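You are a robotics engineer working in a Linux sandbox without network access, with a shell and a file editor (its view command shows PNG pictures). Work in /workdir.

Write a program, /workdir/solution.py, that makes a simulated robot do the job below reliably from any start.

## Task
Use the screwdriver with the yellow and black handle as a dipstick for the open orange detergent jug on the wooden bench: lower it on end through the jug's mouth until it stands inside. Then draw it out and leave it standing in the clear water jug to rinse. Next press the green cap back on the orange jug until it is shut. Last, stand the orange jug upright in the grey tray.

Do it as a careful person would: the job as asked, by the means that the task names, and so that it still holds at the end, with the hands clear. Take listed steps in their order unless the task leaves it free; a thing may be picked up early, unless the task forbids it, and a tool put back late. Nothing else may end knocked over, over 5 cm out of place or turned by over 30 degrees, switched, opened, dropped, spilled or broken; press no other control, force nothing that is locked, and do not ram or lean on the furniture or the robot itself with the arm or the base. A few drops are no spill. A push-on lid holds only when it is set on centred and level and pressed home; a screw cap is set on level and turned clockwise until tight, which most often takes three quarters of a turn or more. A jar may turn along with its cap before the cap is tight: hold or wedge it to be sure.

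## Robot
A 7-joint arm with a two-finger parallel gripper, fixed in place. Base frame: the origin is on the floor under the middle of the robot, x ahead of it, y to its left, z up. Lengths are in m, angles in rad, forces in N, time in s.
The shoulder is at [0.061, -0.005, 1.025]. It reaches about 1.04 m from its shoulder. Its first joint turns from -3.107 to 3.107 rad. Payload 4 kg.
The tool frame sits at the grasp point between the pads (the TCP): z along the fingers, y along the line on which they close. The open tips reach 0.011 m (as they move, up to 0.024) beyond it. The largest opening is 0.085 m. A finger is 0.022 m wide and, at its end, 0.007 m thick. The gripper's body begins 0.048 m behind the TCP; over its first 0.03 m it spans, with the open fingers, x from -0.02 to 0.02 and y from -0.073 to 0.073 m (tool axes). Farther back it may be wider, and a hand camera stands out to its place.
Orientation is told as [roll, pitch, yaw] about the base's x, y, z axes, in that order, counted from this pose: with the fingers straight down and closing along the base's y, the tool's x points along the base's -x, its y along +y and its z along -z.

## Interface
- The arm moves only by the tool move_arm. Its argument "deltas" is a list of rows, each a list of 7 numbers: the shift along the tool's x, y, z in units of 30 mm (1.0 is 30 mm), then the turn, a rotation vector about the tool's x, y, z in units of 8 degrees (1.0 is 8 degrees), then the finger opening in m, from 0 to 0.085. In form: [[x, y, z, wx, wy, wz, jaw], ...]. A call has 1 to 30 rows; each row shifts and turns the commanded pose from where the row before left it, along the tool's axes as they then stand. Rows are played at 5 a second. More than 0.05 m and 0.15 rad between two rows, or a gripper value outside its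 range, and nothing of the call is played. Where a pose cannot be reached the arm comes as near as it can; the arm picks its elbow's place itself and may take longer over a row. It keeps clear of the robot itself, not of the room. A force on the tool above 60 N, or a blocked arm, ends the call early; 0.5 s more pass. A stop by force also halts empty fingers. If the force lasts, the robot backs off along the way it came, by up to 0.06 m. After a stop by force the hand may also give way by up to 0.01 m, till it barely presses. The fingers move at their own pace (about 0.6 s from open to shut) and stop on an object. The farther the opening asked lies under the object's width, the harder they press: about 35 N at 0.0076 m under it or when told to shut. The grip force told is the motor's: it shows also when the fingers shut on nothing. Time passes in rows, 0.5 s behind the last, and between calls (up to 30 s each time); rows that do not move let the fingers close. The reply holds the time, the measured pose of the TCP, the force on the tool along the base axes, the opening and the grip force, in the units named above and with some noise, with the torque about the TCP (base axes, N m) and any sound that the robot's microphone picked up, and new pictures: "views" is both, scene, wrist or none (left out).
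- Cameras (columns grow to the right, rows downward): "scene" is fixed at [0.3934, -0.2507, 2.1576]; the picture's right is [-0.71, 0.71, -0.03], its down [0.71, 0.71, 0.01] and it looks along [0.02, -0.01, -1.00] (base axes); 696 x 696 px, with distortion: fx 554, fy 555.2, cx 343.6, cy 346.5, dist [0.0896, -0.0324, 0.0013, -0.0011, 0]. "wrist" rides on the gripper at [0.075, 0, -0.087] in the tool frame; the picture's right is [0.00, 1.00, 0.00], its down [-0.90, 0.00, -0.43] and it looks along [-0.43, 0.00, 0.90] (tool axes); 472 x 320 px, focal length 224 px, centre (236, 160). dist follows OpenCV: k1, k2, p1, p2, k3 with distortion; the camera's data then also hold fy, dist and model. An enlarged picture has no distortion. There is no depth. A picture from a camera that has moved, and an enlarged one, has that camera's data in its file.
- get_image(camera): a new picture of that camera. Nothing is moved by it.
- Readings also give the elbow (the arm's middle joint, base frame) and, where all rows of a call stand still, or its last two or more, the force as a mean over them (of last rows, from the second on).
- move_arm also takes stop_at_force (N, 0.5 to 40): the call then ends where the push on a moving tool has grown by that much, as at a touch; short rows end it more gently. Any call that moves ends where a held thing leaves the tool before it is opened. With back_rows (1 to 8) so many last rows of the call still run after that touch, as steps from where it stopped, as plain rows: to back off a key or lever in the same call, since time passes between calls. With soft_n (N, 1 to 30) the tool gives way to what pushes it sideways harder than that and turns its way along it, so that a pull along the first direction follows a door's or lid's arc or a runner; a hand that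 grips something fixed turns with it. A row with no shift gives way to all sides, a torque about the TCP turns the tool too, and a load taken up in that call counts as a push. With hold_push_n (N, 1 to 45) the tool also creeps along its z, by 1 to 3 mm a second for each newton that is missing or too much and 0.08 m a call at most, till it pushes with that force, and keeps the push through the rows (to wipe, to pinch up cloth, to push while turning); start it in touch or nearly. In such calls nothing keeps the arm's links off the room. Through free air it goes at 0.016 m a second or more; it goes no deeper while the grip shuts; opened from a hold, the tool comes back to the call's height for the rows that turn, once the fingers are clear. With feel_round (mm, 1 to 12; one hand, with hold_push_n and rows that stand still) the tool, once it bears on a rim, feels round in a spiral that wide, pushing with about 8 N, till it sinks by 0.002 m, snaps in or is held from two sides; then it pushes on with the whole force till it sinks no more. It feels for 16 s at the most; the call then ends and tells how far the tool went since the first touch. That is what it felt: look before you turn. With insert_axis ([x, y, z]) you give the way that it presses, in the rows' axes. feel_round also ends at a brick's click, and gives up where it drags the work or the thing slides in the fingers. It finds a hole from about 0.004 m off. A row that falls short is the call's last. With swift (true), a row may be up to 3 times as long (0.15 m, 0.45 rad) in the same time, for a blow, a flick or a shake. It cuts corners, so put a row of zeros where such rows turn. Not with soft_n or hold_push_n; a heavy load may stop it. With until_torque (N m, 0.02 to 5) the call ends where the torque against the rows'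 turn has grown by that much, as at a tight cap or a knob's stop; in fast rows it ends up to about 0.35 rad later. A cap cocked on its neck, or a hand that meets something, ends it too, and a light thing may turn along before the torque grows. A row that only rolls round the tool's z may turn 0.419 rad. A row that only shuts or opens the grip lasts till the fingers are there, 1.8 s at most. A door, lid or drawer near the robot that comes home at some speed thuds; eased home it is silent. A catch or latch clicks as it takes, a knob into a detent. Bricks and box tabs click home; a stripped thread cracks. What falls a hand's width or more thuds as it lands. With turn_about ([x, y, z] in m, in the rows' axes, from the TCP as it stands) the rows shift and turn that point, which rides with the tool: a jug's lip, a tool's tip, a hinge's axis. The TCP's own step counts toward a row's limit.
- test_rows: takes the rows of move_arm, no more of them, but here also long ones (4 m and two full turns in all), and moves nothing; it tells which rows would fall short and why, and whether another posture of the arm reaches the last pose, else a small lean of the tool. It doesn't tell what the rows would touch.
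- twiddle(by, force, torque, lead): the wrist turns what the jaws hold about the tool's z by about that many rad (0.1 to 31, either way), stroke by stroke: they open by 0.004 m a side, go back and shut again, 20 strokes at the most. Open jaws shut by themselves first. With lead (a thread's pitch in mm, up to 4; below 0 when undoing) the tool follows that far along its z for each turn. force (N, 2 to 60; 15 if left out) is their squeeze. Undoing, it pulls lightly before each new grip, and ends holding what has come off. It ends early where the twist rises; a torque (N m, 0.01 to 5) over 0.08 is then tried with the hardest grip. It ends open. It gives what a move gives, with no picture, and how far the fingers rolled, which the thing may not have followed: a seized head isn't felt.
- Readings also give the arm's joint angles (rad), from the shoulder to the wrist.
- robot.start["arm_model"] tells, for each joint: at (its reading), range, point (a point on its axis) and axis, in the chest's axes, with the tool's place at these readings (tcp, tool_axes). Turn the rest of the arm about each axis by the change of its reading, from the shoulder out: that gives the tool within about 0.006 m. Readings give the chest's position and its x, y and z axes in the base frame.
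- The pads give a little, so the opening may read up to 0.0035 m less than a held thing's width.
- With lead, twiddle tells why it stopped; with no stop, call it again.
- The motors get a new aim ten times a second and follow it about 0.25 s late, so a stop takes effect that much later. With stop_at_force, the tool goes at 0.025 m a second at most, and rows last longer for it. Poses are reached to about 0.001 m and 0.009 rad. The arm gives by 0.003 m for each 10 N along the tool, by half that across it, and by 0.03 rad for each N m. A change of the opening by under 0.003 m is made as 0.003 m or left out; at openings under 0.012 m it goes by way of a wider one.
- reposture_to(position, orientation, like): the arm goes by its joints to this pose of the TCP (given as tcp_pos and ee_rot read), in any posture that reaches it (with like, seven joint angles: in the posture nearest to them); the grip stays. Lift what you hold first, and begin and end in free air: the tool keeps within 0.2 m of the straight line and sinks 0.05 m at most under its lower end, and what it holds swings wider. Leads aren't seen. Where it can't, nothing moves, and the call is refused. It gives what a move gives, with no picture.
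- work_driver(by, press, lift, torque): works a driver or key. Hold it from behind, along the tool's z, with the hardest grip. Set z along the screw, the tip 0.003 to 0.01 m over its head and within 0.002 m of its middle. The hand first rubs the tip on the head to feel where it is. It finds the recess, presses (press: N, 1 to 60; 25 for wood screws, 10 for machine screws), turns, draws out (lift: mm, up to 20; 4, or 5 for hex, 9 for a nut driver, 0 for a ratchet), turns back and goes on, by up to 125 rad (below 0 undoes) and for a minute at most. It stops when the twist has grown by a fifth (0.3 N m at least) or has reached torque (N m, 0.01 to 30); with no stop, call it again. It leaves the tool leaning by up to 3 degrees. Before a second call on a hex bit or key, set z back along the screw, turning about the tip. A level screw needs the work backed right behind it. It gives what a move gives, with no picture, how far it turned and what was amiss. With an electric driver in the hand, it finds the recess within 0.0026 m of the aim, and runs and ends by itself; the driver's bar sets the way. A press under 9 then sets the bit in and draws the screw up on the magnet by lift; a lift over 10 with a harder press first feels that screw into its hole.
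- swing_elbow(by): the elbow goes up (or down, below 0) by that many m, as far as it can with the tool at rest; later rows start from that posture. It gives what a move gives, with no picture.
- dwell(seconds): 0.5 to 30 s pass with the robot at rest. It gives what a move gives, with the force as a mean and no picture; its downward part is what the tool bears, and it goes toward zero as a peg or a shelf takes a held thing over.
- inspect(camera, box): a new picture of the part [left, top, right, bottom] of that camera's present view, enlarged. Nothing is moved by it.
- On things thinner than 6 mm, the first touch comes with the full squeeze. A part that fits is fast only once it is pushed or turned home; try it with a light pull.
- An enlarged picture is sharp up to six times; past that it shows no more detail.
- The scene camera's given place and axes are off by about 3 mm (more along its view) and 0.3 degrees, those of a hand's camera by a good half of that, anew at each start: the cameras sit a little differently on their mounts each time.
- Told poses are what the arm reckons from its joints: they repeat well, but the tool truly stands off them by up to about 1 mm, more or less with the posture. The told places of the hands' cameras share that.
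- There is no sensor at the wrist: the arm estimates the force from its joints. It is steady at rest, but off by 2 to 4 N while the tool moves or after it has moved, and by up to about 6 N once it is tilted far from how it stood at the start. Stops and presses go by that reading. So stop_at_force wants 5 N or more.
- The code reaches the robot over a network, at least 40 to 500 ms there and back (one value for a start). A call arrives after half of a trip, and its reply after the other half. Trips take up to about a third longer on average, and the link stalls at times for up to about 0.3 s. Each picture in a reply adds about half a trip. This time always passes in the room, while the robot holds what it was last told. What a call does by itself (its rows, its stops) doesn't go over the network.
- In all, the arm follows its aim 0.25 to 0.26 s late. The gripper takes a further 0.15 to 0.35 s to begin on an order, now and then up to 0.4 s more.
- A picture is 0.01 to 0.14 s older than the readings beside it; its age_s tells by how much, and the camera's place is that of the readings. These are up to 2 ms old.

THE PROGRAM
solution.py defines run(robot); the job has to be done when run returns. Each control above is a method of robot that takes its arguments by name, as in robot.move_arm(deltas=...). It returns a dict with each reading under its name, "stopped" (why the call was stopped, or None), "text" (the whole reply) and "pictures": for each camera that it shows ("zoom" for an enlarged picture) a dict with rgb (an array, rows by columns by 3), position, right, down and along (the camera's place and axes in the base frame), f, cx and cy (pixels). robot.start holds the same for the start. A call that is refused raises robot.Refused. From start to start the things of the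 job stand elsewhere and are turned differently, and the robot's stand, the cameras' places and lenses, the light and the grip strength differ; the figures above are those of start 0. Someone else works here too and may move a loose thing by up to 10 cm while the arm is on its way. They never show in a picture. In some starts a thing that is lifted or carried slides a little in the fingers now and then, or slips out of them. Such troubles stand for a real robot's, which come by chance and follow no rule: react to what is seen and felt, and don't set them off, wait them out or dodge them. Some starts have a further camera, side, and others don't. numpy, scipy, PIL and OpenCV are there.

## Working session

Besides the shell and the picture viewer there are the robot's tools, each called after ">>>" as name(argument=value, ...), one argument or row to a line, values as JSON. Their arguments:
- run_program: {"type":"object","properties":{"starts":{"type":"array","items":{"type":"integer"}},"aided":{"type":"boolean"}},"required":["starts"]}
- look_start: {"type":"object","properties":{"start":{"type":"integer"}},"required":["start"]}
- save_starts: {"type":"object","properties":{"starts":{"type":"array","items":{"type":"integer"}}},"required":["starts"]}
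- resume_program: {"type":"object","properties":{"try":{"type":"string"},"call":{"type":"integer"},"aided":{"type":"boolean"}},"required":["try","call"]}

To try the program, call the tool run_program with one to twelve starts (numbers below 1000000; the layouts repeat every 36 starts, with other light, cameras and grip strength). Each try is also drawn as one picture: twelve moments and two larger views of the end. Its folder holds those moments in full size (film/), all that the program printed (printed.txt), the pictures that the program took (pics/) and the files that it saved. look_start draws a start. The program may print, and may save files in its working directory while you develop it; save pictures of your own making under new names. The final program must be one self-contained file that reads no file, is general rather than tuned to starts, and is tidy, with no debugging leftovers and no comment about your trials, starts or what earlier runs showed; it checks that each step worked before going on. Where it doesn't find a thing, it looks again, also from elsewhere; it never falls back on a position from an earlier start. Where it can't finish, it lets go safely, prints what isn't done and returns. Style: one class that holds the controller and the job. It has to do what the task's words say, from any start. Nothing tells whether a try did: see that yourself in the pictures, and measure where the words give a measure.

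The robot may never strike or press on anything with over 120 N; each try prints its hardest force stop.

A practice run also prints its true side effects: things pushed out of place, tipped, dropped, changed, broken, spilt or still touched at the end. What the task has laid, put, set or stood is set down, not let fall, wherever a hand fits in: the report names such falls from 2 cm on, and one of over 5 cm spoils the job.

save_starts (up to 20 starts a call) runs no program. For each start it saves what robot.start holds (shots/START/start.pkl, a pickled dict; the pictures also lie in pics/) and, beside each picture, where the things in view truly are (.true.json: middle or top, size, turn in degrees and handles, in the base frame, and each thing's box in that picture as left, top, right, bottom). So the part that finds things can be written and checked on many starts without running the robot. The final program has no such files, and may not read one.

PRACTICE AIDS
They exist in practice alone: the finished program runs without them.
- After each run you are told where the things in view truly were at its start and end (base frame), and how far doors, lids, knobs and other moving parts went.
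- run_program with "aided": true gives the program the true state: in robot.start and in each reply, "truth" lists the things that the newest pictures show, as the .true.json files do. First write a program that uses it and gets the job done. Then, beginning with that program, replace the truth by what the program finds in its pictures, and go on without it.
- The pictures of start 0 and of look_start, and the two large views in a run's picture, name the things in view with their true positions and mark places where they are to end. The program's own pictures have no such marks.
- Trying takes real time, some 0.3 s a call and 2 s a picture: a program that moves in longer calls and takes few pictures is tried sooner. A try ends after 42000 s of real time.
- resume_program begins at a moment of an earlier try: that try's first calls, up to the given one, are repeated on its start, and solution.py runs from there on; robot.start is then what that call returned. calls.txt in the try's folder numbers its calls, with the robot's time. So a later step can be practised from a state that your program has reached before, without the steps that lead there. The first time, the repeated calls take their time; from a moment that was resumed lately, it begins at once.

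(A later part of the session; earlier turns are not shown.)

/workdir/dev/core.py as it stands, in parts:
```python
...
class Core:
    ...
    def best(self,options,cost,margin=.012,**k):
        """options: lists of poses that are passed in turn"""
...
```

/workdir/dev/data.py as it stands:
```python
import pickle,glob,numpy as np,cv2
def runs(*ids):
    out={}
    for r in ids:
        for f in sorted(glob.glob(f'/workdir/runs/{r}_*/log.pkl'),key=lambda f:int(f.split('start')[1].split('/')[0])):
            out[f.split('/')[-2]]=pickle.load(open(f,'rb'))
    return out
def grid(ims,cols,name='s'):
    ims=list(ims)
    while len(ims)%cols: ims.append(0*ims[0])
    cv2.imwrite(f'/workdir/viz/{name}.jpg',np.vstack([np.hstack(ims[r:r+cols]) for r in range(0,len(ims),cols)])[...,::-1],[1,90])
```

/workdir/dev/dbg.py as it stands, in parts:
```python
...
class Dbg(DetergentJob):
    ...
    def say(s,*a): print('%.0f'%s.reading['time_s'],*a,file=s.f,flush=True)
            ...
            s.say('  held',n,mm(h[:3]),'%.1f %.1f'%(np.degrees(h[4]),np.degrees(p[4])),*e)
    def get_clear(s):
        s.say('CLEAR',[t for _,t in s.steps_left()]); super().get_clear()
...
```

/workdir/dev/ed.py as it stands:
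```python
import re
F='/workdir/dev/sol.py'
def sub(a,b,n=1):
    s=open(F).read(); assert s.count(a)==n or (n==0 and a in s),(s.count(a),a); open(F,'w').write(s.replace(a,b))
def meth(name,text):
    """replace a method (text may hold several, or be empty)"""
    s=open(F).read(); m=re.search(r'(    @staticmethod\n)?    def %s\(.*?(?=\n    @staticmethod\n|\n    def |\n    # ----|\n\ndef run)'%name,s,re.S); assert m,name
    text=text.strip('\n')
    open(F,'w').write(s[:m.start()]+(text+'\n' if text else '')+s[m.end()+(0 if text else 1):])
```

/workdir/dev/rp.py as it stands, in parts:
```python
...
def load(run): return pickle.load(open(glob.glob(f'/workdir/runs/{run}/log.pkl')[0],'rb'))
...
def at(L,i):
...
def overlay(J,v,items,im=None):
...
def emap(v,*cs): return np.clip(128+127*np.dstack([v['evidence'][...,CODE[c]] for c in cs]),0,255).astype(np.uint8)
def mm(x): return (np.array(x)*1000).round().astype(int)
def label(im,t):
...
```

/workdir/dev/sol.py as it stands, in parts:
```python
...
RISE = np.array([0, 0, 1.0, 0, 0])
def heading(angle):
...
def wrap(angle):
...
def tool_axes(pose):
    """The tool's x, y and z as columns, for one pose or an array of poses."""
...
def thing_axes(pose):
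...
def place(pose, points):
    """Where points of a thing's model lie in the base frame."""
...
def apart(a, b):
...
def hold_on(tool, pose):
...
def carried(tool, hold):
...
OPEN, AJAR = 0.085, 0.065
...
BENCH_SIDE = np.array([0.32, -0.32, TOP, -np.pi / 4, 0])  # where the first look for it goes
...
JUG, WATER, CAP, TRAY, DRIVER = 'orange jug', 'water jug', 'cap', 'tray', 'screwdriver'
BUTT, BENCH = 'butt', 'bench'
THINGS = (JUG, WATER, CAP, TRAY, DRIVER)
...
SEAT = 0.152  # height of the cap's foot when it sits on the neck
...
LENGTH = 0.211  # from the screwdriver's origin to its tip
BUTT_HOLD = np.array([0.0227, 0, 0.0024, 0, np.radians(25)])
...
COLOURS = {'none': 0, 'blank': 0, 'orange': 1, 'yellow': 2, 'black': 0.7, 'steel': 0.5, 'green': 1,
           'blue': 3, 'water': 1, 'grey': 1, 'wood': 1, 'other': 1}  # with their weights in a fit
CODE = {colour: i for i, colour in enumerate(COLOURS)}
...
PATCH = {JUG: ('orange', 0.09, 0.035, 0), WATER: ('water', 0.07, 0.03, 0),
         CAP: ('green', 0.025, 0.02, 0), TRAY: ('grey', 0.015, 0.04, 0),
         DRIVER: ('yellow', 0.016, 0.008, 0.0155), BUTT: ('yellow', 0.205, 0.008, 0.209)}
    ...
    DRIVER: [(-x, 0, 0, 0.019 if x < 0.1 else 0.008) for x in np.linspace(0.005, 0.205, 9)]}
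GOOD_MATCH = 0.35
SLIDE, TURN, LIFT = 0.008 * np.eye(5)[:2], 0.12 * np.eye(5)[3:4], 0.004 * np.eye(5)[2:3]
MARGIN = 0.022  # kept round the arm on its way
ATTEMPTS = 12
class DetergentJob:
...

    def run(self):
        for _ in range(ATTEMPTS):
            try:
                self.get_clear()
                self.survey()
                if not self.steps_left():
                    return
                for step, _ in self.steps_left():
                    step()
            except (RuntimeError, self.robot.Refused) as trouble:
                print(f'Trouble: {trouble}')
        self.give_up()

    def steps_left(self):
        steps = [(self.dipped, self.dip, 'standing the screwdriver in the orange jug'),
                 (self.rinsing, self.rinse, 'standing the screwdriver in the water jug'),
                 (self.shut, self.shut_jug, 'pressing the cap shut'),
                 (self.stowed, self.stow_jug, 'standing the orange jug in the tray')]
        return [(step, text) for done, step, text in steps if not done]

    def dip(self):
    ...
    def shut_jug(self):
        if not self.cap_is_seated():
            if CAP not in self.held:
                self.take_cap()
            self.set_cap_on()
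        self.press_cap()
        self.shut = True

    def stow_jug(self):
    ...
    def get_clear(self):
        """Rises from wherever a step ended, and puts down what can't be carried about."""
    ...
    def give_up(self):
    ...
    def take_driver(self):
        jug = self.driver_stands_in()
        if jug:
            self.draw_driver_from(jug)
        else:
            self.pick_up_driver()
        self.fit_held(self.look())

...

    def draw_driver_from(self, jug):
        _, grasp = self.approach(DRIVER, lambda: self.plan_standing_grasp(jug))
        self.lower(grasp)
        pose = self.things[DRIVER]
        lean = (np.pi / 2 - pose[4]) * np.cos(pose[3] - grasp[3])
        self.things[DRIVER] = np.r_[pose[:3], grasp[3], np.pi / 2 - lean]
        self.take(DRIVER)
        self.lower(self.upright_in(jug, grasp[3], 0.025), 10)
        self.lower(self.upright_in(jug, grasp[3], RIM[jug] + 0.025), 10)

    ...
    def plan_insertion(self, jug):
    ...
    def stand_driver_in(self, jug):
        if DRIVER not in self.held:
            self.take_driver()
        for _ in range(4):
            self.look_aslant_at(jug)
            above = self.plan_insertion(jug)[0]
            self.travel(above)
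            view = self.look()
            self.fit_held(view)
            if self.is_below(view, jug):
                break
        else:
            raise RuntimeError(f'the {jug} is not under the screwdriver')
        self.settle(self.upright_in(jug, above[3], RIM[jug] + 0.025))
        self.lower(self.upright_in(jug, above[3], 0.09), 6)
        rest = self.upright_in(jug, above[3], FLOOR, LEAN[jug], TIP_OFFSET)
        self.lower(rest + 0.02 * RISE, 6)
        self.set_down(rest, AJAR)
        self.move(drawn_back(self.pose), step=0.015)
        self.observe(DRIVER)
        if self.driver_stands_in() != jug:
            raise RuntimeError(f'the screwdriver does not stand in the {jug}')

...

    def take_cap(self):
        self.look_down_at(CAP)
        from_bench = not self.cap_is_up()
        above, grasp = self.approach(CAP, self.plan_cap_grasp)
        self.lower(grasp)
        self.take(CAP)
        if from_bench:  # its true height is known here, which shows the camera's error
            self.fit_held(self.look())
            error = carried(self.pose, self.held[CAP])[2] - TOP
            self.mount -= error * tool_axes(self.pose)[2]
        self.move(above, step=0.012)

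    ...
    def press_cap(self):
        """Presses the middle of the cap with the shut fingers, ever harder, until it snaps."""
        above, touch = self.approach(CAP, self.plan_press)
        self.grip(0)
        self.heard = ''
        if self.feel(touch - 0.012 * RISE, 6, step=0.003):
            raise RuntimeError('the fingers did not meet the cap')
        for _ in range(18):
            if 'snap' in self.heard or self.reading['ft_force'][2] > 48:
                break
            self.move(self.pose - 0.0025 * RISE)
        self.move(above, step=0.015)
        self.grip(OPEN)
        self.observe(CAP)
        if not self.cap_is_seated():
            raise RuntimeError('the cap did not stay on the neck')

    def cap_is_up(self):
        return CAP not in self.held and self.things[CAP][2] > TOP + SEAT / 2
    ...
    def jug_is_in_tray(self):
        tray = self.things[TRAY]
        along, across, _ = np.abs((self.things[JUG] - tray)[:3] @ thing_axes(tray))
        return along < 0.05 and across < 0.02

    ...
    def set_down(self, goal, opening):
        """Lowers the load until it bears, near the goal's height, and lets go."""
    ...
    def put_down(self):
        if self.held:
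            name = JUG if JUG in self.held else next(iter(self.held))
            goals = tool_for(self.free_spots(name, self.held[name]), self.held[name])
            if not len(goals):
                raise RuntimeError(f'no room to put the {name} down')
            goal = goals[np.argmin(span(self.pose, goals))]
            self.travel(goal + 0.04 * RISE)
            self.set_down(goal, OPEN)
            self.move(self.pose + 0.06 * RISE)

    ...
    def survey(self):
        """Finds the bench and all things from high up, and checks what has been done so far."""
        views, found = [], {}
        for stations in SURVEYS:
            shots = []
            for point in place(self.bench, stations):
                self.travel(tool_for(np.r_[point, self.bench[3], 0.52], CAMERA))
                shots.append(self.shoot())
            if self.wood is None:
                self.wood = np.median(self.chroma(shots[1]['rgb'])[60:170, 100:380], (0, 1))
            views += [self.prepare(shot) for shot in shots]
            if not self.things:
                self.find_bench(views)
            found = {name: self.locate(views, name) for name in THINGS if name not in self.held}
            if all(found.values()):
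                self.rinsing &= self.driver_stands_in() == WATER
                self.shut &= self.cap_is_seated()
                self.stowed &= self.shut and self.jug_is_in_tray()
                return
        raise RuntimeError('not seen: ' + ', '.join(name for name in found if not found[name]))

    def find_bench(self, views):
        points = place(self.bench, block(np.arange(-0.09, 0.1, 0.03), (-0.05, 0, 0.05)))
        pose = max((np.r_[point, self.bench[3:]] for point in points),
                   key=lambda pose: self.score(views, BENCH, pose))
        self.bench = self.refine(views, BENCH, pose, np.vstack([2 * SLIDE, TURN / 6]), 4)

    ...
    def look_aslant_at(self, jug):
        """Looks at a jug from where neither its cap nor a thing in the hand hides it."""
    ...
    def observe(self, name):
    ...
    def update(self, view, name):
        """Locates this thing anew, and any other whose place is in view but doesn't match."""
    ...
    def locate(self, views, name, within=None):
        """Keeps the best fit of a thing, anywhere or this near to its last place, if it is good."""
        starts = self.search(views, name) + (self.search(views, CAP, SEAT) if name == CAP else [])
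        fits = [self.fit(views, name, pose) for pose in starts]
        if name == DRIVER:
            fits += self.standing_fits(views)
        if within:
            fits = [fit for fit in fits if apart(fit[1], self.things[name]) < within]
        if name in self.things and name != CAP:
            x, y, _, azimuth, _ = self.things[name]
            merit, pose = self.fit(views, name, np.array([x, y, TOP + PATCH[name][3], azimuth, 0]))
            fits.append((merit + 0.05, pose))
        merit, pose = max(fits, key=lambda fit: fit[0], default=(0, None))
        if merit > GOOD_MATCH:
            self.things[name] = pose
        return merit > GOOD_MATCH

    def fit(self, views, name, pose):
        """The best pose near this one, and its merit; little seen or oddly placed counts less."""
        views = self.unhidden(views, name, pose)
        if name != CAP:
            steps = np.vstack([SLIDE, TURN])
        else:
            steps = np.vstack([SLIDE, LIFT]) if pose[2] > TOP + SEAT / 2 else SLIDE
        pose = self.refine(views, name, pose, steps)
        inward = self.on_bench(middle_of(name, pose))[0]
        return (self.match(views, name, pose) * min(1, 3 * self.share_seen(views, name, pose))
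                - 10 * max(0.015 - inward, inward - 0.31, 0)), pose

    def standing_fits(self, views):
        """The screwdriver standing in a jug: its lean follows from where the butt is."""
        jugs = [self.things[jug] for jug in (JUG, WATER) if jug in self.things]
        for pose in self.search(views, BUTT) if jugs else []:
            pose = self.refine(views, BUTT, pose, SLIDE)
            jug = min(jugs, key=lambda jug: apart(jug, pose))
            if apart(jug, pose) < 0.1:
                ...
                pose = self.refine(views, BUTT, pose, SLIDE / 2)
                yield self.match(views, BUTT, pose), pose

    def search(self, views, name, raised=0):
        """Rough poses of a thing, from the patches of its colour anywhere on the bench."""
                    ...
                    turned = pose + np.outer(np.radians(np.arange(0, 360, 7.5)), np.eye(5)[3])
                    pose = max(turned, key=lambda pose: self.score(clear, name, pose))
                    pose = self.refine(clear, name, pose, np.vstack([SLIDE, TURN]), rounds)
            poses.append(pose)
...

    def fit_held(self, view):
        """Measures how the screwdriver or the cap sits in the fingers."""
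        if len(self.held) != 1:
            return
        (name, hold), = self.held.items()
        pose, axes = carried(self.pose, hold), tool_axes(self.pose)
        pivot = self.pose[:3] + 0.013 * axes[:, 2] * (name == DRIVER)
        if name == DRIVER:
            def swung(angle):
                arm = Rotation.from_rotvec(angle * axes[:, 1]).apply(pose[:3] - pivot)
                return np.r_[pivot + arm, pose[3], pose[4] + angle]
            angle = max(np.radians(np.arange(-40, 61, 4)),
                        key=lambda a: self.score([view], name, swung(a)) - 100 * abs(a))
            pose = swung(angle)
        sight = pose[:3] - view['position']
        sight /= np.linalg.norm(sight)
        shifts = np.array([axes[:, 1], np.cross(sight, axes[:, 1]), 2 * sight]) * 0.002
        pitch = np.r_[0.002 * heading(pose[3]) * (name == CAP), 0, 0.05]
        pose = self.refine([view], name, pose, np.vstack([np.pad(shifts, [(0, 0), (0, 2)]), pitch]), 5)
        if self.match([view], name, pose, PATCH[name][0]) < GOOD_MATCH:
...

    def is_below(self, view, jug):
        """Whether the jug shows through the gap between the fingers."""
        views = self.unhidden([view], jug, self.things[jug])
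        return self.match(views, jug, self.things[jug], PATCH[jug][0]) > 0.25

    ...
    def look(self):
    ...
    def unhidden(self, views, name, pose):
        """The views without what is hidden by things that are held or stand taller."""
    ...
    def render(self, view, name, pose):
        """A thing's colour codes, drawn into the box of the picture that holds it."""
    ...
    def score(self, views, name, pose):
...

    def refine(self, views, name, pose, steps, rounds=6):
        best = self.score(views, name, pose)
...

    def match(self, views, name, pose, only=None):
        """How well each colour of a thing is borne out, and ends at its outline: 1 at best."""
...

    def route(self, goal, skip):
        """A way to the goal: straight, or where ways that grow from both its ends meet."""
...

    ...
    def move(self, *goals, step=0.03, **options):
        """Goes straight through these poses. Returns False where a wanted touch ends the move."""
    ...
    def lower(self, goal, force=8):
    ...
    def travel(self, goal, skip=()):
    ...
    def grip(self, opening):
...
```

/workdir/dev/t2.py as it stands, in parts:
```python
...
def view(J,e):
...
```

```bash
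cd /workdir/dev; python - <<'E'
from ed import *
meth('fit_held','''
    def fit_held(self, view):
        """Measures how the screwdriver or the cap sits in the fingers."""
        if len(self.held) != 1:
            return
        (name, hold), = self.held.items()
        pose, side = carried(self.pose, hold), tool_axes(self.pose)[:, 1]
        sight = (pose[:3] - view['position']) / np.linalg.norm(pose[:3] - view['position'])
        shifts = np.pad(0.002 * np.array([side, np.cross(sight, side), 2 * sight]), [(0, 0), (0, 2)])
        pitch = np.r_[0.002 * heading(pose[3]) * (name == CAP), 0, 0.05]
        if name == DRIVER:  # first its butt, then the way that the rest of it points
            pose = self.best([view], BUTT, pose + np.outer(np.arange(-12, 13), shifts[1]))
            pose = self.refine([view], BUTT, pose, shifts, 4)
            pose = self.best([view], name, pose + np.outer(np.arange(-24, 25) / 2, pitch))
        pose = self.refine([view], name, pose, np.vstack([shifts, pitch]), 5)
        if self.match([view], name, pose, PATCH[name][0]) < GOOD_MATCH:
            raise RuntimeError(f'the {name} is not seen in the fingers')
        self.held[name] = hold_on(self.pose, pose)
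''')
sub('''    def refine(self, views, name''','''    def best(self, views, name, poses):
        return max(poses, key=lambda pose: self.score(views, name, pose))

    def refine(self, views, name''')
sub('''                    pose = max(turned, key=lambda pose: self.score(clear, name, pose))
''','''                    pose = self.best(clear, name, turned)
''')
sub('''        pose = max((np.r_[point, self.bench[3:]] for point in points),
                   key=lambda pose: self.score(views, BENCH, pose))
''','''        pose = self.best(views, BENCH, [np.r_[point, self.bench[3:]] for point in points])
''')
E
cat > h1.py <<'E'
from rp import *
g=np.random.default_rng(0); bad=[]; E=[]
for k in sum((runs(a) for a in sys.argv[1:]),[]):
    L=load(k); out=[]; n=0
    for i,e in enumerate(L):
        if DRIVER not in e['state']['held'] or DRIVER not in e['T'] or n>5: continue
        n+=1
        for pert in (0,1):
            J,v,T=at(L,i); J.held[DRIVER]=BUTT_HOLD+pert*g.uniform(-1,1,5)*(.008,.002,.008,0,.35)
            if 'reloc' in e['tag'] or np.linalg.norm(hold_on(J.pose,T[DRIVER])[:3]-BUTT_HOLD[:3])>.015: continue
            t=time.time()
            try: J.fit_held(v)
            except RuntimeError as x: out.append('X'); continue
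            p=carried(J.pose,J.held[DRIVER]); d=(place(p,(-LENGTH,0,0))-place(T[DRIVER],(-LENGTH,0,0)))@thing_axes(p)
            E.append(np.r_[pert,d*1000]); 
            if np.hypot(*d[1:])>.012: out.append(f'{i}{"p"*pert}:{mm(d)}'); bad.append(label(overlay(J,v,[(DRIVER,p,(255,0,0))]),k+' %d'%i))
    if out: print(k,*out)
E=np.array(E)
for p in (0,1): print((E[:,0]==p).sum(),E[E[:,0]==p].mean(0),E[E[:,0]==p].std(0))
print(time.time()-t)
if bad: grid(bad[:9],3)
E
timeout 500 python h1.py old 010
```

```text
old08_start1 8p:[-11   0 -57] 10:[-25   1 117] 12p:[ -6   2 -53] 13:[  2  -1 -14] 13p:[  2  -1 -13]
old08_start2 10:[-31  -7 125] 11p:[ -3  -9 -46] 13:[  4  -8 -11] 13p:[  3  -8 -13]
old08_start3 10:[-57   0 166] 13p:[  0   0 -35]
old08_start4 14:[-38  -7 135] 16p:[-10  -6 -62]
old08_start5 14:[-44   0 147] 14p:[-14  -1 -67] 16p:[ -7  -3 -53]
old08_start6 14:[-40   2 133] 14p:[-38   1 132] 15p:[-11   0 -63]
old09_start7 14:[-41   4 145] 14p:[-45   4 150]
old09_start8 14:[-36  -2 141] 15p:[ -4   0 -45]
old09_start9 9p:[ -5   1 -46] 10:[-57   1 163] 10p:[ -7   2 -52] X 13p:[ -3   2 -46]
old09_start10 14:[-39   3 138]
old09_start11 14:[-33   1 123]
old09_start13 14:[-34  -1 132] 14p:[-32   0 130]
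old09_start14 14:[-37  -3 146]
010_start15 6:[-35   8 131] 6p:[-12   8 -64] 10p:[ -7   8 -57] 11:[ 0 12 -2] 11p:[ 0 12 -3] 12p:[ -5  10 -41]
010_start16 7p:[ -6  -9 -49] 9p:[ -3  -6 -35] 13p:[ -7 -11 -48]
80 [ 0.    -6.077 -0.148 21.054] [ 0.    15.912  4.296 54.563]
81 [ 1.    -2.418 -0.095 -9.034] [ 0.     8.651  4.287 35.206]
0.0660562515258789
```

View /workdir/viz/s.jpg

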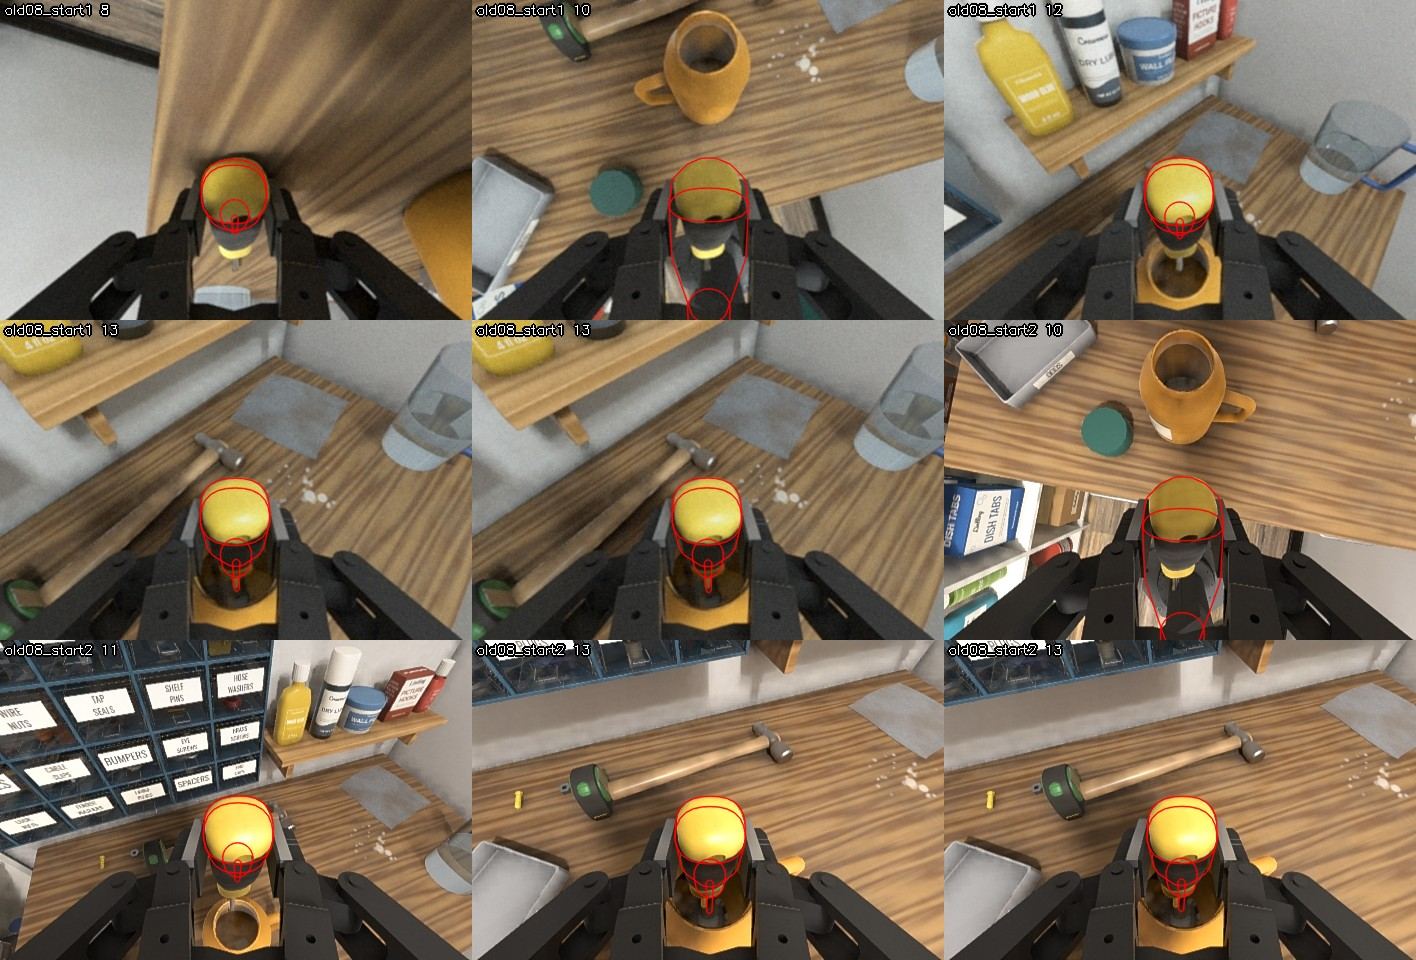

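```bash
cd /workdir/dev; python - <<'E'
from ed import *
meth('fit_held','''
    def fit_held(self, view):
        """Measures how the screwdriver or the cap sits in the fingers."""
        if len(self.held) != 1:
            return
        (name, hold), = self.held.items()
        pose, side = carried(self.pose, hold), tool_axes(self.pose)[:, 1]
        sight = (pose[:3] - view['position']) / np.linalg.norm(pose[:3] - view['position'])
        shifts = np.pad(0.002 * np.array([side, np.cross(sight, side), 2 * sight]), [(0, 0), (0, 2)])
        pitch = np.r_[0.002 * heading(pose[3]) * (name == CAP), 0, 0.05]
        ceiling = [colour not in ('black', 'steel') for colour in COLOURS]  # these abound behind it
        views = [dict(view, evidence=np.minimum(view['evidence'], ceiling, dtype=np.float32))]
        if name == DRIVER:  # it may have swung between the pads
            pose = self.best(views, BUTT, pose + np.outer(np.arange(-12, 13), shifts[1]))
            pose = self.refine(views, BUTT, pose, shifts, 3)
            swung = [self.refine(views, name, pose + i * pitch, shifts / 2, 2) for i in range(-12, 13)]
            pose = max(swung, key=lambda p: self.score(views, name, p) - 300 * abs(p[4] - pose[4]))
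        pose = self.refine(views, name, pose, np.vstack([shifts, pitch]), 5)
        if self.match(views, name, pose, PATCH[name][0]) < GOOD_MATCH:
            raise RuntimeError(f'the {name} is not seen in the fingers')
        self.held[name] = hold_on(self.pose, pose)
''')
E
timeout 500 python h1.py old 010
```

```text
old08_start1 11:[ -8   2 -62] 12:[-15   2 -81] 12p:[ -9   2 -62] 13:[-14  -1 -81] 13p:[ -7  -1 -60]
old08_start2 11:[ -7  -9 -59] 11p:[-10  -9 -74] 12:[ -6  -9 -59] 12p:[ -8  -9 -67] 13:[-11  -8 -76] 13p:[ -8  -8 -67]
old08_start3 13:[-11   0 -78] 13p:[ -7   0 -64]
old08_start4 13p:[-28  -5 -82] 15:[ -8  -4 -59] 16:[ -9  -6 -61] 16p:[-12  -6 -71]
old08_start5 16p:[-12  -3 -67]
old08_start6 15p:[-14   0 -71]
old09_start9 9p:[-16   1 -78] 12:[ -6   3 -58] 13:[-13   2 -78] 13p:[ -6   2 -59]
old09_start10 15:[ -9   2 -68] 16:[ -6   2 -59]
old09_start13 15p:[-10   1 -72]
010_start15 5:[ -9   6 -54] 5p:[-11   6 -62] 7p:[ -8   7 -60] 10p:[-12   8 -69] 11:[-1 12 -5] 11p:[-1 12 -2] 12:[-10  10 -60] 12p:[-10  10 -58]
010_start16 7:[-13  -9 -75] 7p:[ -8  -9 -59] 8:[-13  -8 -76] 9:[ -5  -7 -52] 9p:[-13  -6 -78] 14p:[-10  -7 -58]
81 [  0.     -1.899  -0.084 -17.901] [ 0.     5.317  4.312 26.481]
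81 [  1.     -2.333  -0.101 -19.393] [ 0.     6.321  4.308 27.527]
0.27974796295166016
```

```bash
cd /workdir/dev; python - <<'E'
from ed import *
meth('fit_held','''
    def fit_held(self, view):
        """Measures how the screwdriver or the cap sits in the fingers."""
        if len(self.held) != 1:
            return
        (name, hold), = self.held.items()
        pose, side = carried(self.pose, hold), tool_axes(self.pose)[:, 1]
        sight = (pose[:3] - view['position']) / np.linalg.norm(pose[:3] - view['position'])
        shifts = np.pad(0.002 * np.array([side, np.cross(sight, side), 2 * sight]), [(0, 0), (0, 2)])
        if name == CAP:
            pitch = np.r_[0.002 * heading(pose[3]), 0, 0.05]
            pose = self.refine([view], CAP, pose, np.vstack([shifts, pitch]), 5)
        else:
            pose = self.best([view], BUTT, pose + np.outer(np.arange(-12, 13), shifts[1]))
            for _ in range(2):
                pose = self.aim_at_collar(view, self.refine([view], BUTT, pose, shifts, 5))
        if self.match([view], name, pose, PATCH[name][0]) < GOOD_MATCH:
            raise RuntimeError(f'the {name} is not seen in the fingers')
        self.held[name] = hold_on(self.pose, pose)

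    def aim_at_collar(self, view, butt):
        """Tilts the held screwdriver about its butt till its yellow collar is where it is seen."""
        label, box = self.render(view, BUTT, butt)
        evidence = view['evidence'] * (np.arange(len(COLOURS)) == CODE['yellow'])
        evidence[box][cv2.dilate(label, np.ones((9, 9))) > 0] = 0
        views = [dict(view, evidence=evidence)]
        pose = self.best(views, DRIVER, butt + np.outer(np.arange(-0.7, 0.7, 0.01), np.eye(5)[4]))
        return pose if self.score(views, DRIVER, pose) > 60 else butt
''')
E
timeout 500 python h1.py old 010
```

```text
old08_start1 13p:[-3 -1 66]
old08_start2 13p:[-2 -8 65]
old08_start3 13p:[  0   0 -33]
old08_start4 12p:[-10  -6 -17] 13p:[-14  -6 -38] 16p:[-11  -6 -68]
old09_start7 16p:[ 3  4 25]
old09_start9 X X
010_start15 5p:[-2  6 31] 11:[ 0 12 -3] 11p:[ 0 12 -3] 12p:[ -5  10 -39]
010_start16 7p:[ -6  -9 -49] 14p:[ -5  -6 -39]
80 [ 0.     0.54  -0.124 -2.453] [0.    3.354 4.404 2.806]
80 [ 1.    -0.214 -0.143 -3.699] [ 0.     4.007  4.412 16.993]
0.10832691192626953
```

View /workdir/viz/s.jpg

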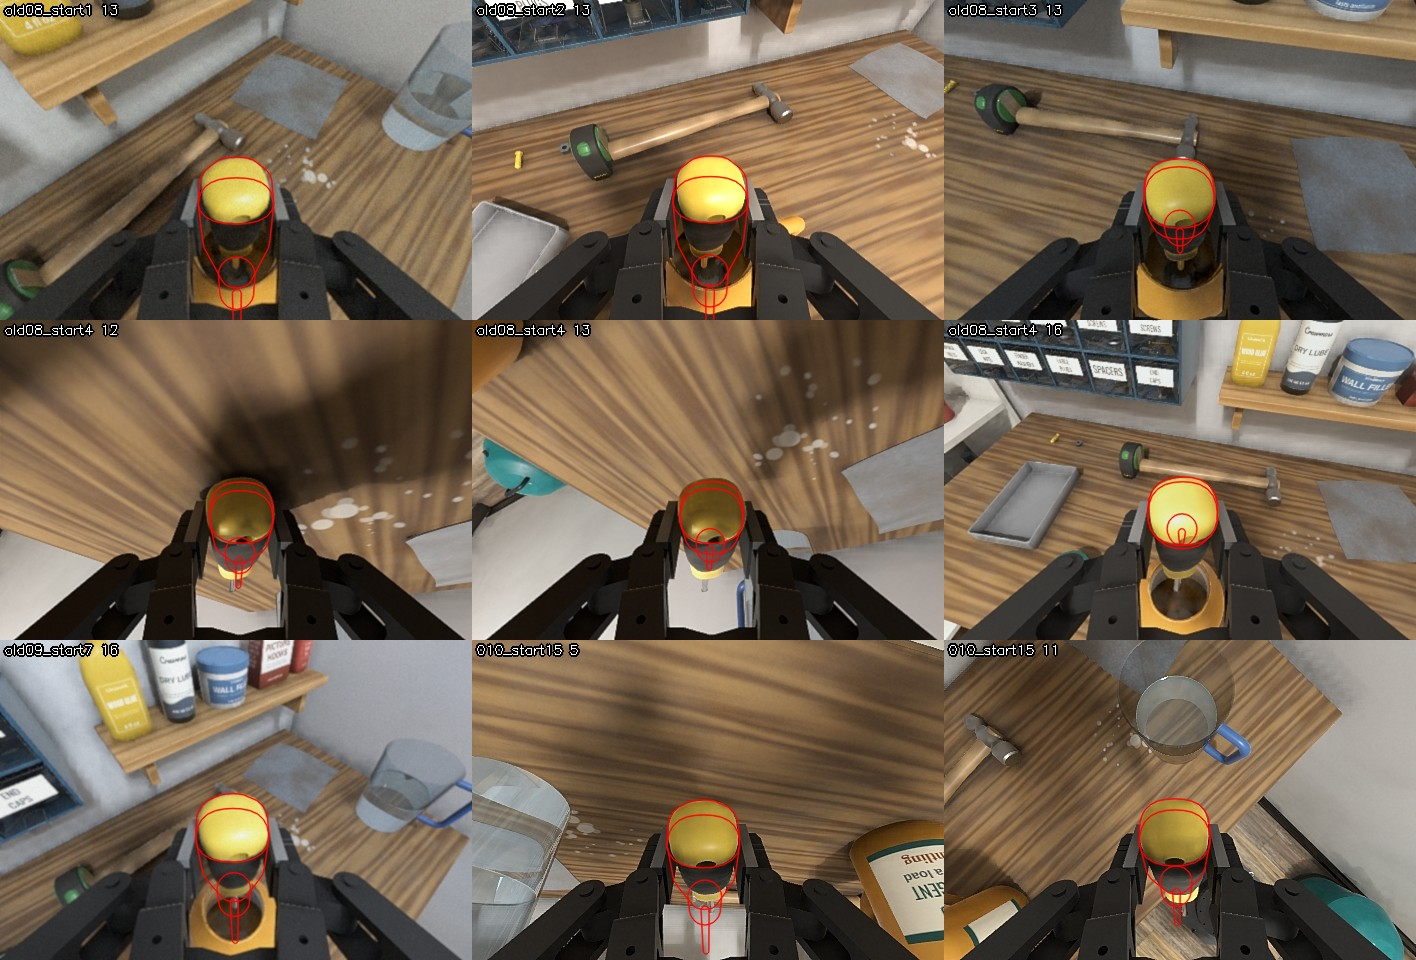

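```bash
cd /workdir/dev; python - <<'E'
from ed import *
sub("evidence = view['evidence'] * (np.arange(len(COLOURS)) == CODE['yellow'])","evidence = np.maximum(view['evidence'], -0.2) * (np.arange(len(COLOURS)) == CODE['yellow'])")
E
timeout 500 python h1.py old 010; cat > q.py <<'E'
from rp import *
L=load('old09_start9'); ims=[]
for i,e in enumerate(L):
    if DRIVER in e['state']['held']:
        J,v,T=at(L,i)
        try: J.fit_held(v)
        except RuntimeError: print(i,e['tag']); ims+=[v['rgb'],emap(v,'yellow','black','orange')]
grid(ims,2)
E
timeout 100 python q.py
```

```text
old08_start1 13p:[-3 -1 66]
old08_start2 13p:[-2 -8 65]
old08_start3 13p:[ 3  0 21]
old09_start9 X X
010_start15 11:[ 0 12 -3] 11p:[ 0 12 -3]
010_start16 7p:[ -6  -9 -49]
80 [ 0.     0.592 -0.121 -1.624] [0.    3.375 4.412 2.891]
80 [ 1.     0.207 -0.144 -0.427] [ 0.     3.614  4.411 12.383]
0.09947562217712402
13 jug_lean
```

View /workdir/viz/s.jpg

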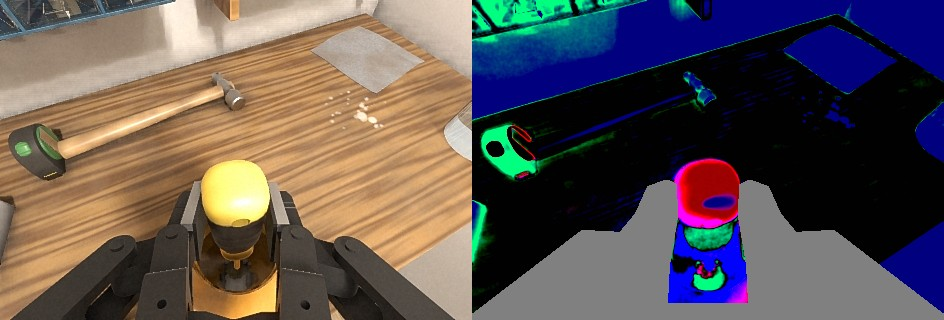

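```bash
cd /workdir/dev; python - <<'E'
from ed import *
sub("""        if self.match([view], name, pose, PATCH[name][0]) < GOOD_MATCH:
            raise RuntimeError(f'the {name} is not seen in the fingers')""",
"""        if self.match([view], BUTT if name == DRIVER else CAP, pose, PATCH[name][0]) < 0.1:
            raise RuntimeError(f'the {name} is not seen in the fingers')""")
meth('run','''
    def run(self):
        troubles = []
        while len(troubles) < ATTEMPTS:
            try:
                self.get_clear()
                if len(troubles) > 1 and troubles[-1] == troubles[-2]:
                    self.put_down()  # another hold may do better
                self.survey()
                if not self.steps_left():
                    return
                if self.shut and self.rinsing and troubles[-1:] == ['']:
                    pass
                for step, _ in self.steps_left():
                    step()
            except (RuntimeError, self.robot.Refused) as trouble:
                print(f'Trouble: {trouble}')
                troubles.append(str(trouble))
        self.give_up()
''')
meth('run','''
    def run(self):
        troubles = []
        for _ in range(ATTEMPTS):
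            try:
                self.get_clear()
                if len(troubles) > 1 and troubles[-1] == troubles[-2]:
                    self.put_down()  # another hold may do better
                self.survey()
                if not self.steps_left():
                    return
                for step, _ in self.steps_left():
                    step()
            except (RuntimeError, self.robot.Refused) as trouble:
                print(f'Trouble: {trouble}')
                troubles.append(str(trouble))
        self.give_up()
''')
sub("""        self.press_cap()
        self.shut = True
""","""        self.press_cap()
""")
sub("""        if not self.cap_is_seated():
            raise RuntimeError('the jug is not seen under its cap')""","""        if not self.cap_is_on():
            raise RuntimeError('the jug is not seen under its cap')""")
sub("""            self.move(self.pose - 0.0025 * RISE)
        self.move(above, step=0.015)
        self.grip(OPEN)
        self.observe(CAP)
        if not self.cap_is_seated():
            raise RuntimeError('the cap did not stay on the neck')
""","""            self.move(self.pose - 0.0025 * RISE)
        self.shut = True  # put to the proof when the jug is lifted by it
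        self.move(above, step=0.015)
        self.grip(OPEN)
        self.observe(CAP)
        if not self.cap_is_on():
            raise RuntimeError('the cap did not stay on the neck')
""")
meth('cap_is_seated','''
    def cap_is_on(self):
        return self.cap_is_up() and apart(self.things[CAP], self.things[JUG]) < 0.03

    def cap_is_seated(self):
        return self.cap_is_on() and self.things[CAP][2] < self.things[JUG][2] + SEAT + 0.007
''')
sub("self.shut &= self.cap_is_seated()","self.shut &= self.cap_is_on()")
sub("along, across, _ = np.abs((self.things[JUG] - tray)[:3] @ thing_axes(tray))","along, across, _ = np.abs((self.things[CAP] - tray)[:3] @ thing_axes(tray))")
sub("""    def take_cap(self):
""","""    def take_cap(self):
        self.grip(OPEN)
""")
sub("""    def draw_driver_from(self, jug):
""","""    def draw_driver_from(self, jug):
        self.grip(AJAR)
""")
sub("""            self.travel(goal + 0.04 * RISE)
            self.set_down(goal, OPEN)""","""            for pose in self.route(goal + 0.04 * RISE):
                self.lower(pose, 10)
            self.set_down(goal, OPEN)""")
sub("def route(self, goal, skip):","def route(self, goal, skip=()):")
sub("""        for _ in range(4):
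            self.look_aslant_at(jug)
            above = self.plan_insertion(jug)[0]
            self.travel(above)
            view = self.look()
            self.fit_held(view)
            if self.is_below(view, jug):
                break
""","""        for again in range(4):
            before = self.things[jug]
            self.look_aslant_at(jug)
            above = self.plan_insertion(jug)[0]
            self.travel(above)
            view = self.look()
            self.fit_held(view)
            if self.is_below(view, jug) or again and apart(before, self.things[jug]) < 0.012:
                break
""")
sub("self.things[jug], PATCH[jug][0]) > 0.25","self.things[jug], PATCH[jug][0]) > SURE_MATCH[jug]")
sub("GOOD_MATCH = 0.35\n","GOOD_MATCH, SURE_MATCH = 0.35, {JUG: 0.5, WATER: 0.9}\n")
sub("        if name in self.things and name != CAP:\n","        if name in self.things and name != CAP and self.things[name][4] < 1:\n")
sub("""        if name != CAP:
            steps = np.vstack([SLIDE, TURN])
        else:""","""        if name != CAP:
            sideways = np.r_[0.008 * heading(pose[3] + np.pi / 2), 0, 0]
            steps = np.vstack([SLIDE, TURN, TURN + sideways, TURN - sideways])
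        else:""")
E
cat > s1.py <<'E'
"""re-run surveys / observes of logs and compare with the truth"""
from rp import *
for k in sum((runs(a) for a in sys.argv[1:]),[]):
    L=load(k); J=at(L,0)[0]; J.things={}; J.bench=BENCH_SIDE; V=[at(L,i)[1] for i in range(3)]; J.find_bench(V); T={}
    for e in L[:6][::-1]: T.update(e['T'])
    print(k,end=' ')
    for n in THINGS:
        ok=J.locate(V,n); p=J.things.get(n)
        print('|',n[:3],*((mm((p-T[n])[:2]),round(np.degrees(wrap(2*(p[3]-T[n][3]))/2))*(n!=CAP)) if ok and n in T else (ok,)),end=' ')
    print()
E
timeout 400 python s1.py old 010
```

```text
old08_start1 | ora [1 2] -3 | wat [ 2 -3] 0 | cap [ 2 -1] 0 | tra [ 2 -1] 0 | scr [0 0] 0 
old08_start2 | ora [-2 -4] -1 | wat [-1 -4] 0 | cap [ 0 -2] 0 | tra [ 1 -2] 0 | scr [-1 -2] -1 
old08_start3 | ora [1 0] -2 | wat [-1 -2] 0 | cap [1 2] 0 | tra [2 2] 0 | scr [-1  0] -1 
old08_start4 | ora [-4  2] -3 | wat [ 0 10] 8 | cap [-2  2] 0 | tra [-4  3] -1 | scr [0 3] -2 
old08_start5 | ora [ 2 -3] 0 | wat [-1 -4] 1 | cap [ 0 -3] 0 | tra [ 1 -2] 0 | scr [ 0 -2] -1 
old08_start6 | ora [1 0] 0 | wat [ 2 -2] 2 | cap [-1  0] 0 | tra [0 0] 1 | scr [0 3] 1 
old09_start7 | ora [3 3] 0 | wat [8 2] 5 | cap [4 2] 0 | tra [5 2] 1 | scr [4 1] -2 
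old09_start8 | ora [0 0] -2 | wat [-1 -3] -1 | cap [2 0] 0 | tra [ 2 -2] 0 | scr [ 0 -3] -3 
old09_start9 | ora [ 0 -1] 1 | wat [-3 -1] 1 | cap [-2 -1] 0 | tra [-1 -1] -1 | scr [-2  0] 0 
old09_start10 | ora [-4 -2] 0 | wat [-3 -2] 3 | cap [-3 -3] 0 | tra [-2 -4] 1 | scr [-5 -2] 0 
old09_start11 | ora [0 7] -2 | wat [-2  0] 1 | cap [1 5] 0 | tra [0 6] 0 | scr [3 6] -1 
old09_start12 | ora [ 2 -3] 1 | wat [ 1 -4] 0 | cap [ 2 -3] 0 | tra [ 1 -2] 0 | scr [ 2 -2] -2 
old09_start13 | ora [ 0 -3] -2 | wat [ 3 -3] 0 | cap [ 3 -3] 0 | tra [ 4 -3] -1 | scr [ 0 -3] -1 
old09_start14 | ora [ 1 -1] -2 | wat [ 7 -1] -4 | cap [ 3 -2] 0 | tra [5 2] -1 | scr [ 0 -2] -1 
010_start15 | ora [1 5] -1 | wat [ 2 -1] 1 | cap [1 3] 0 | tra [4 4] 0 | scr [0 1] 1 
010_start16 | ora [-1  2] 0 | wat [5 9] -10 | cap [-1  1] 0 | tra [0 2] 0 | scr [-2  1] 0 
```

```bash
cd /workdir/dev; cat > q.py <<'E'
from rp import *
F=[];Tt=[]
for k in runs('old'):
    L=load(k)
    for i,e in enumerate(L):
        if e['state']['held'] or e['tag'] in ('home','start'): continue
        J,v,T=at(L,i); st=T[DRIVER][4]>1
        f=sorted([(q,p) for q,p in J.standing_fits([v])],key=lambda f:-f[0])
        if not st:
            if f: F.append((round(f[0][0],2),k,i))
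        elif e['tag'] in('left','rinsing'):
            ly=[J.fit([v],DRIVER,p)[0] for p in J.search([v],DRIVER)]
            Tt.append((round(f[0][0],2) if f else None,round(max(ly+[-1]),2),k[-2:],e['tag']))
print(sorted(F)[-6:]); print(Tt)
E
timeout 550 python q.py | sed 's/np.float64//g'
```

```text
[((-0.16), 'old09_start13', 0), ((-0.09), 'old08_start2', 4), ((0.0), 'old08_start2', 1), ((0.02), 'old08_start2', 0), ((0.26), 'old09_start9', 2), ((0.28), 'old09_start14', 2)]
[((0.89), (0.71), 't1', 'left'), ((0.86), (0.19), 't1', 'rinsing'), ((0.85), (0.7), 't2', 'left'), ((0.95), (0.14), 't2', 'rinsing'), ((0.95), (0.72), 't3', 'left'), ((0.95), (0.04), 't3', 'rinsing'), ((0.9), (0.73), 't4', 'left'), ((0.92), (0.04), 't4', 'rinsing'), ((0.92), (0.67), 't5', 'left'), ((0.89), (0.29), 't5', 'rinsing'), ((0.95), (0.42), 't6', 'left'), ((0.9), (0.41), 't6', 'rinsing'), ((0.98), (0.67), 't7', 'left'), ((0.95), (-0.53), 't7', 'rinsing'), ((0.96), (0.76), 't8', 'left'), ((0.92), (0.01), 't8', 'rinsing'), ((0.64), (0.74), 't9', 'left'), ((0.93), (0.03), 't9', 'rinsing'), ((0.95), (0.57), '10', 'left'), ((0.93), (0.18), '10', 'rinsing'), ((0.7), (0.67), '11', 'left'), ((0.82), (0.05), '11', 'rinsing'), ((0.93), (0.75), '13', 'left'), ((0.95), (0.38), '13', 'rinsing'), ((0.95), (0.74), '14', 'left'), ((0.97), (0.51), '14', 'rinsing')]
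```

```bash
cd /workdir/dev; python - <<'E'
from ed import *
sub("                yield self.match(views, BUTT, pose), pose","                yield 2 * self.match(views, BUTT, pose) - 0.4, pose  # on the scale of whole fits")
s=open('dbg.py').read()
s=s.replace("    def get_clear(s):","""    def is_below(s,v,jug):
        s.say('  below',jug,'%.2f'%s.match(s.unhidden([v],jug,s.things[jug]),jug,s.things[jug],PATCH[jug][0])); return super().is_below(v,jug)
    def get_clear(s):""")
open('dbg.py','w').write(s)
E
timeout 400 python fake.py - 15 16 17; cat ../solution.py
```

```text
15 len 9.3 carry 4.13 over 0.02 ['2via', '2via'] 2s
16 len 10.8 carry 4.44 over 0.01 ['shift 0.16 t0.7', '2via', '2via'] 2s
17 len 8.9 carry 3.89 over 0.03 ['2via'] 1s
import sys
sys.path.insert(0,'/workdir/dev')
from dbg import run
```

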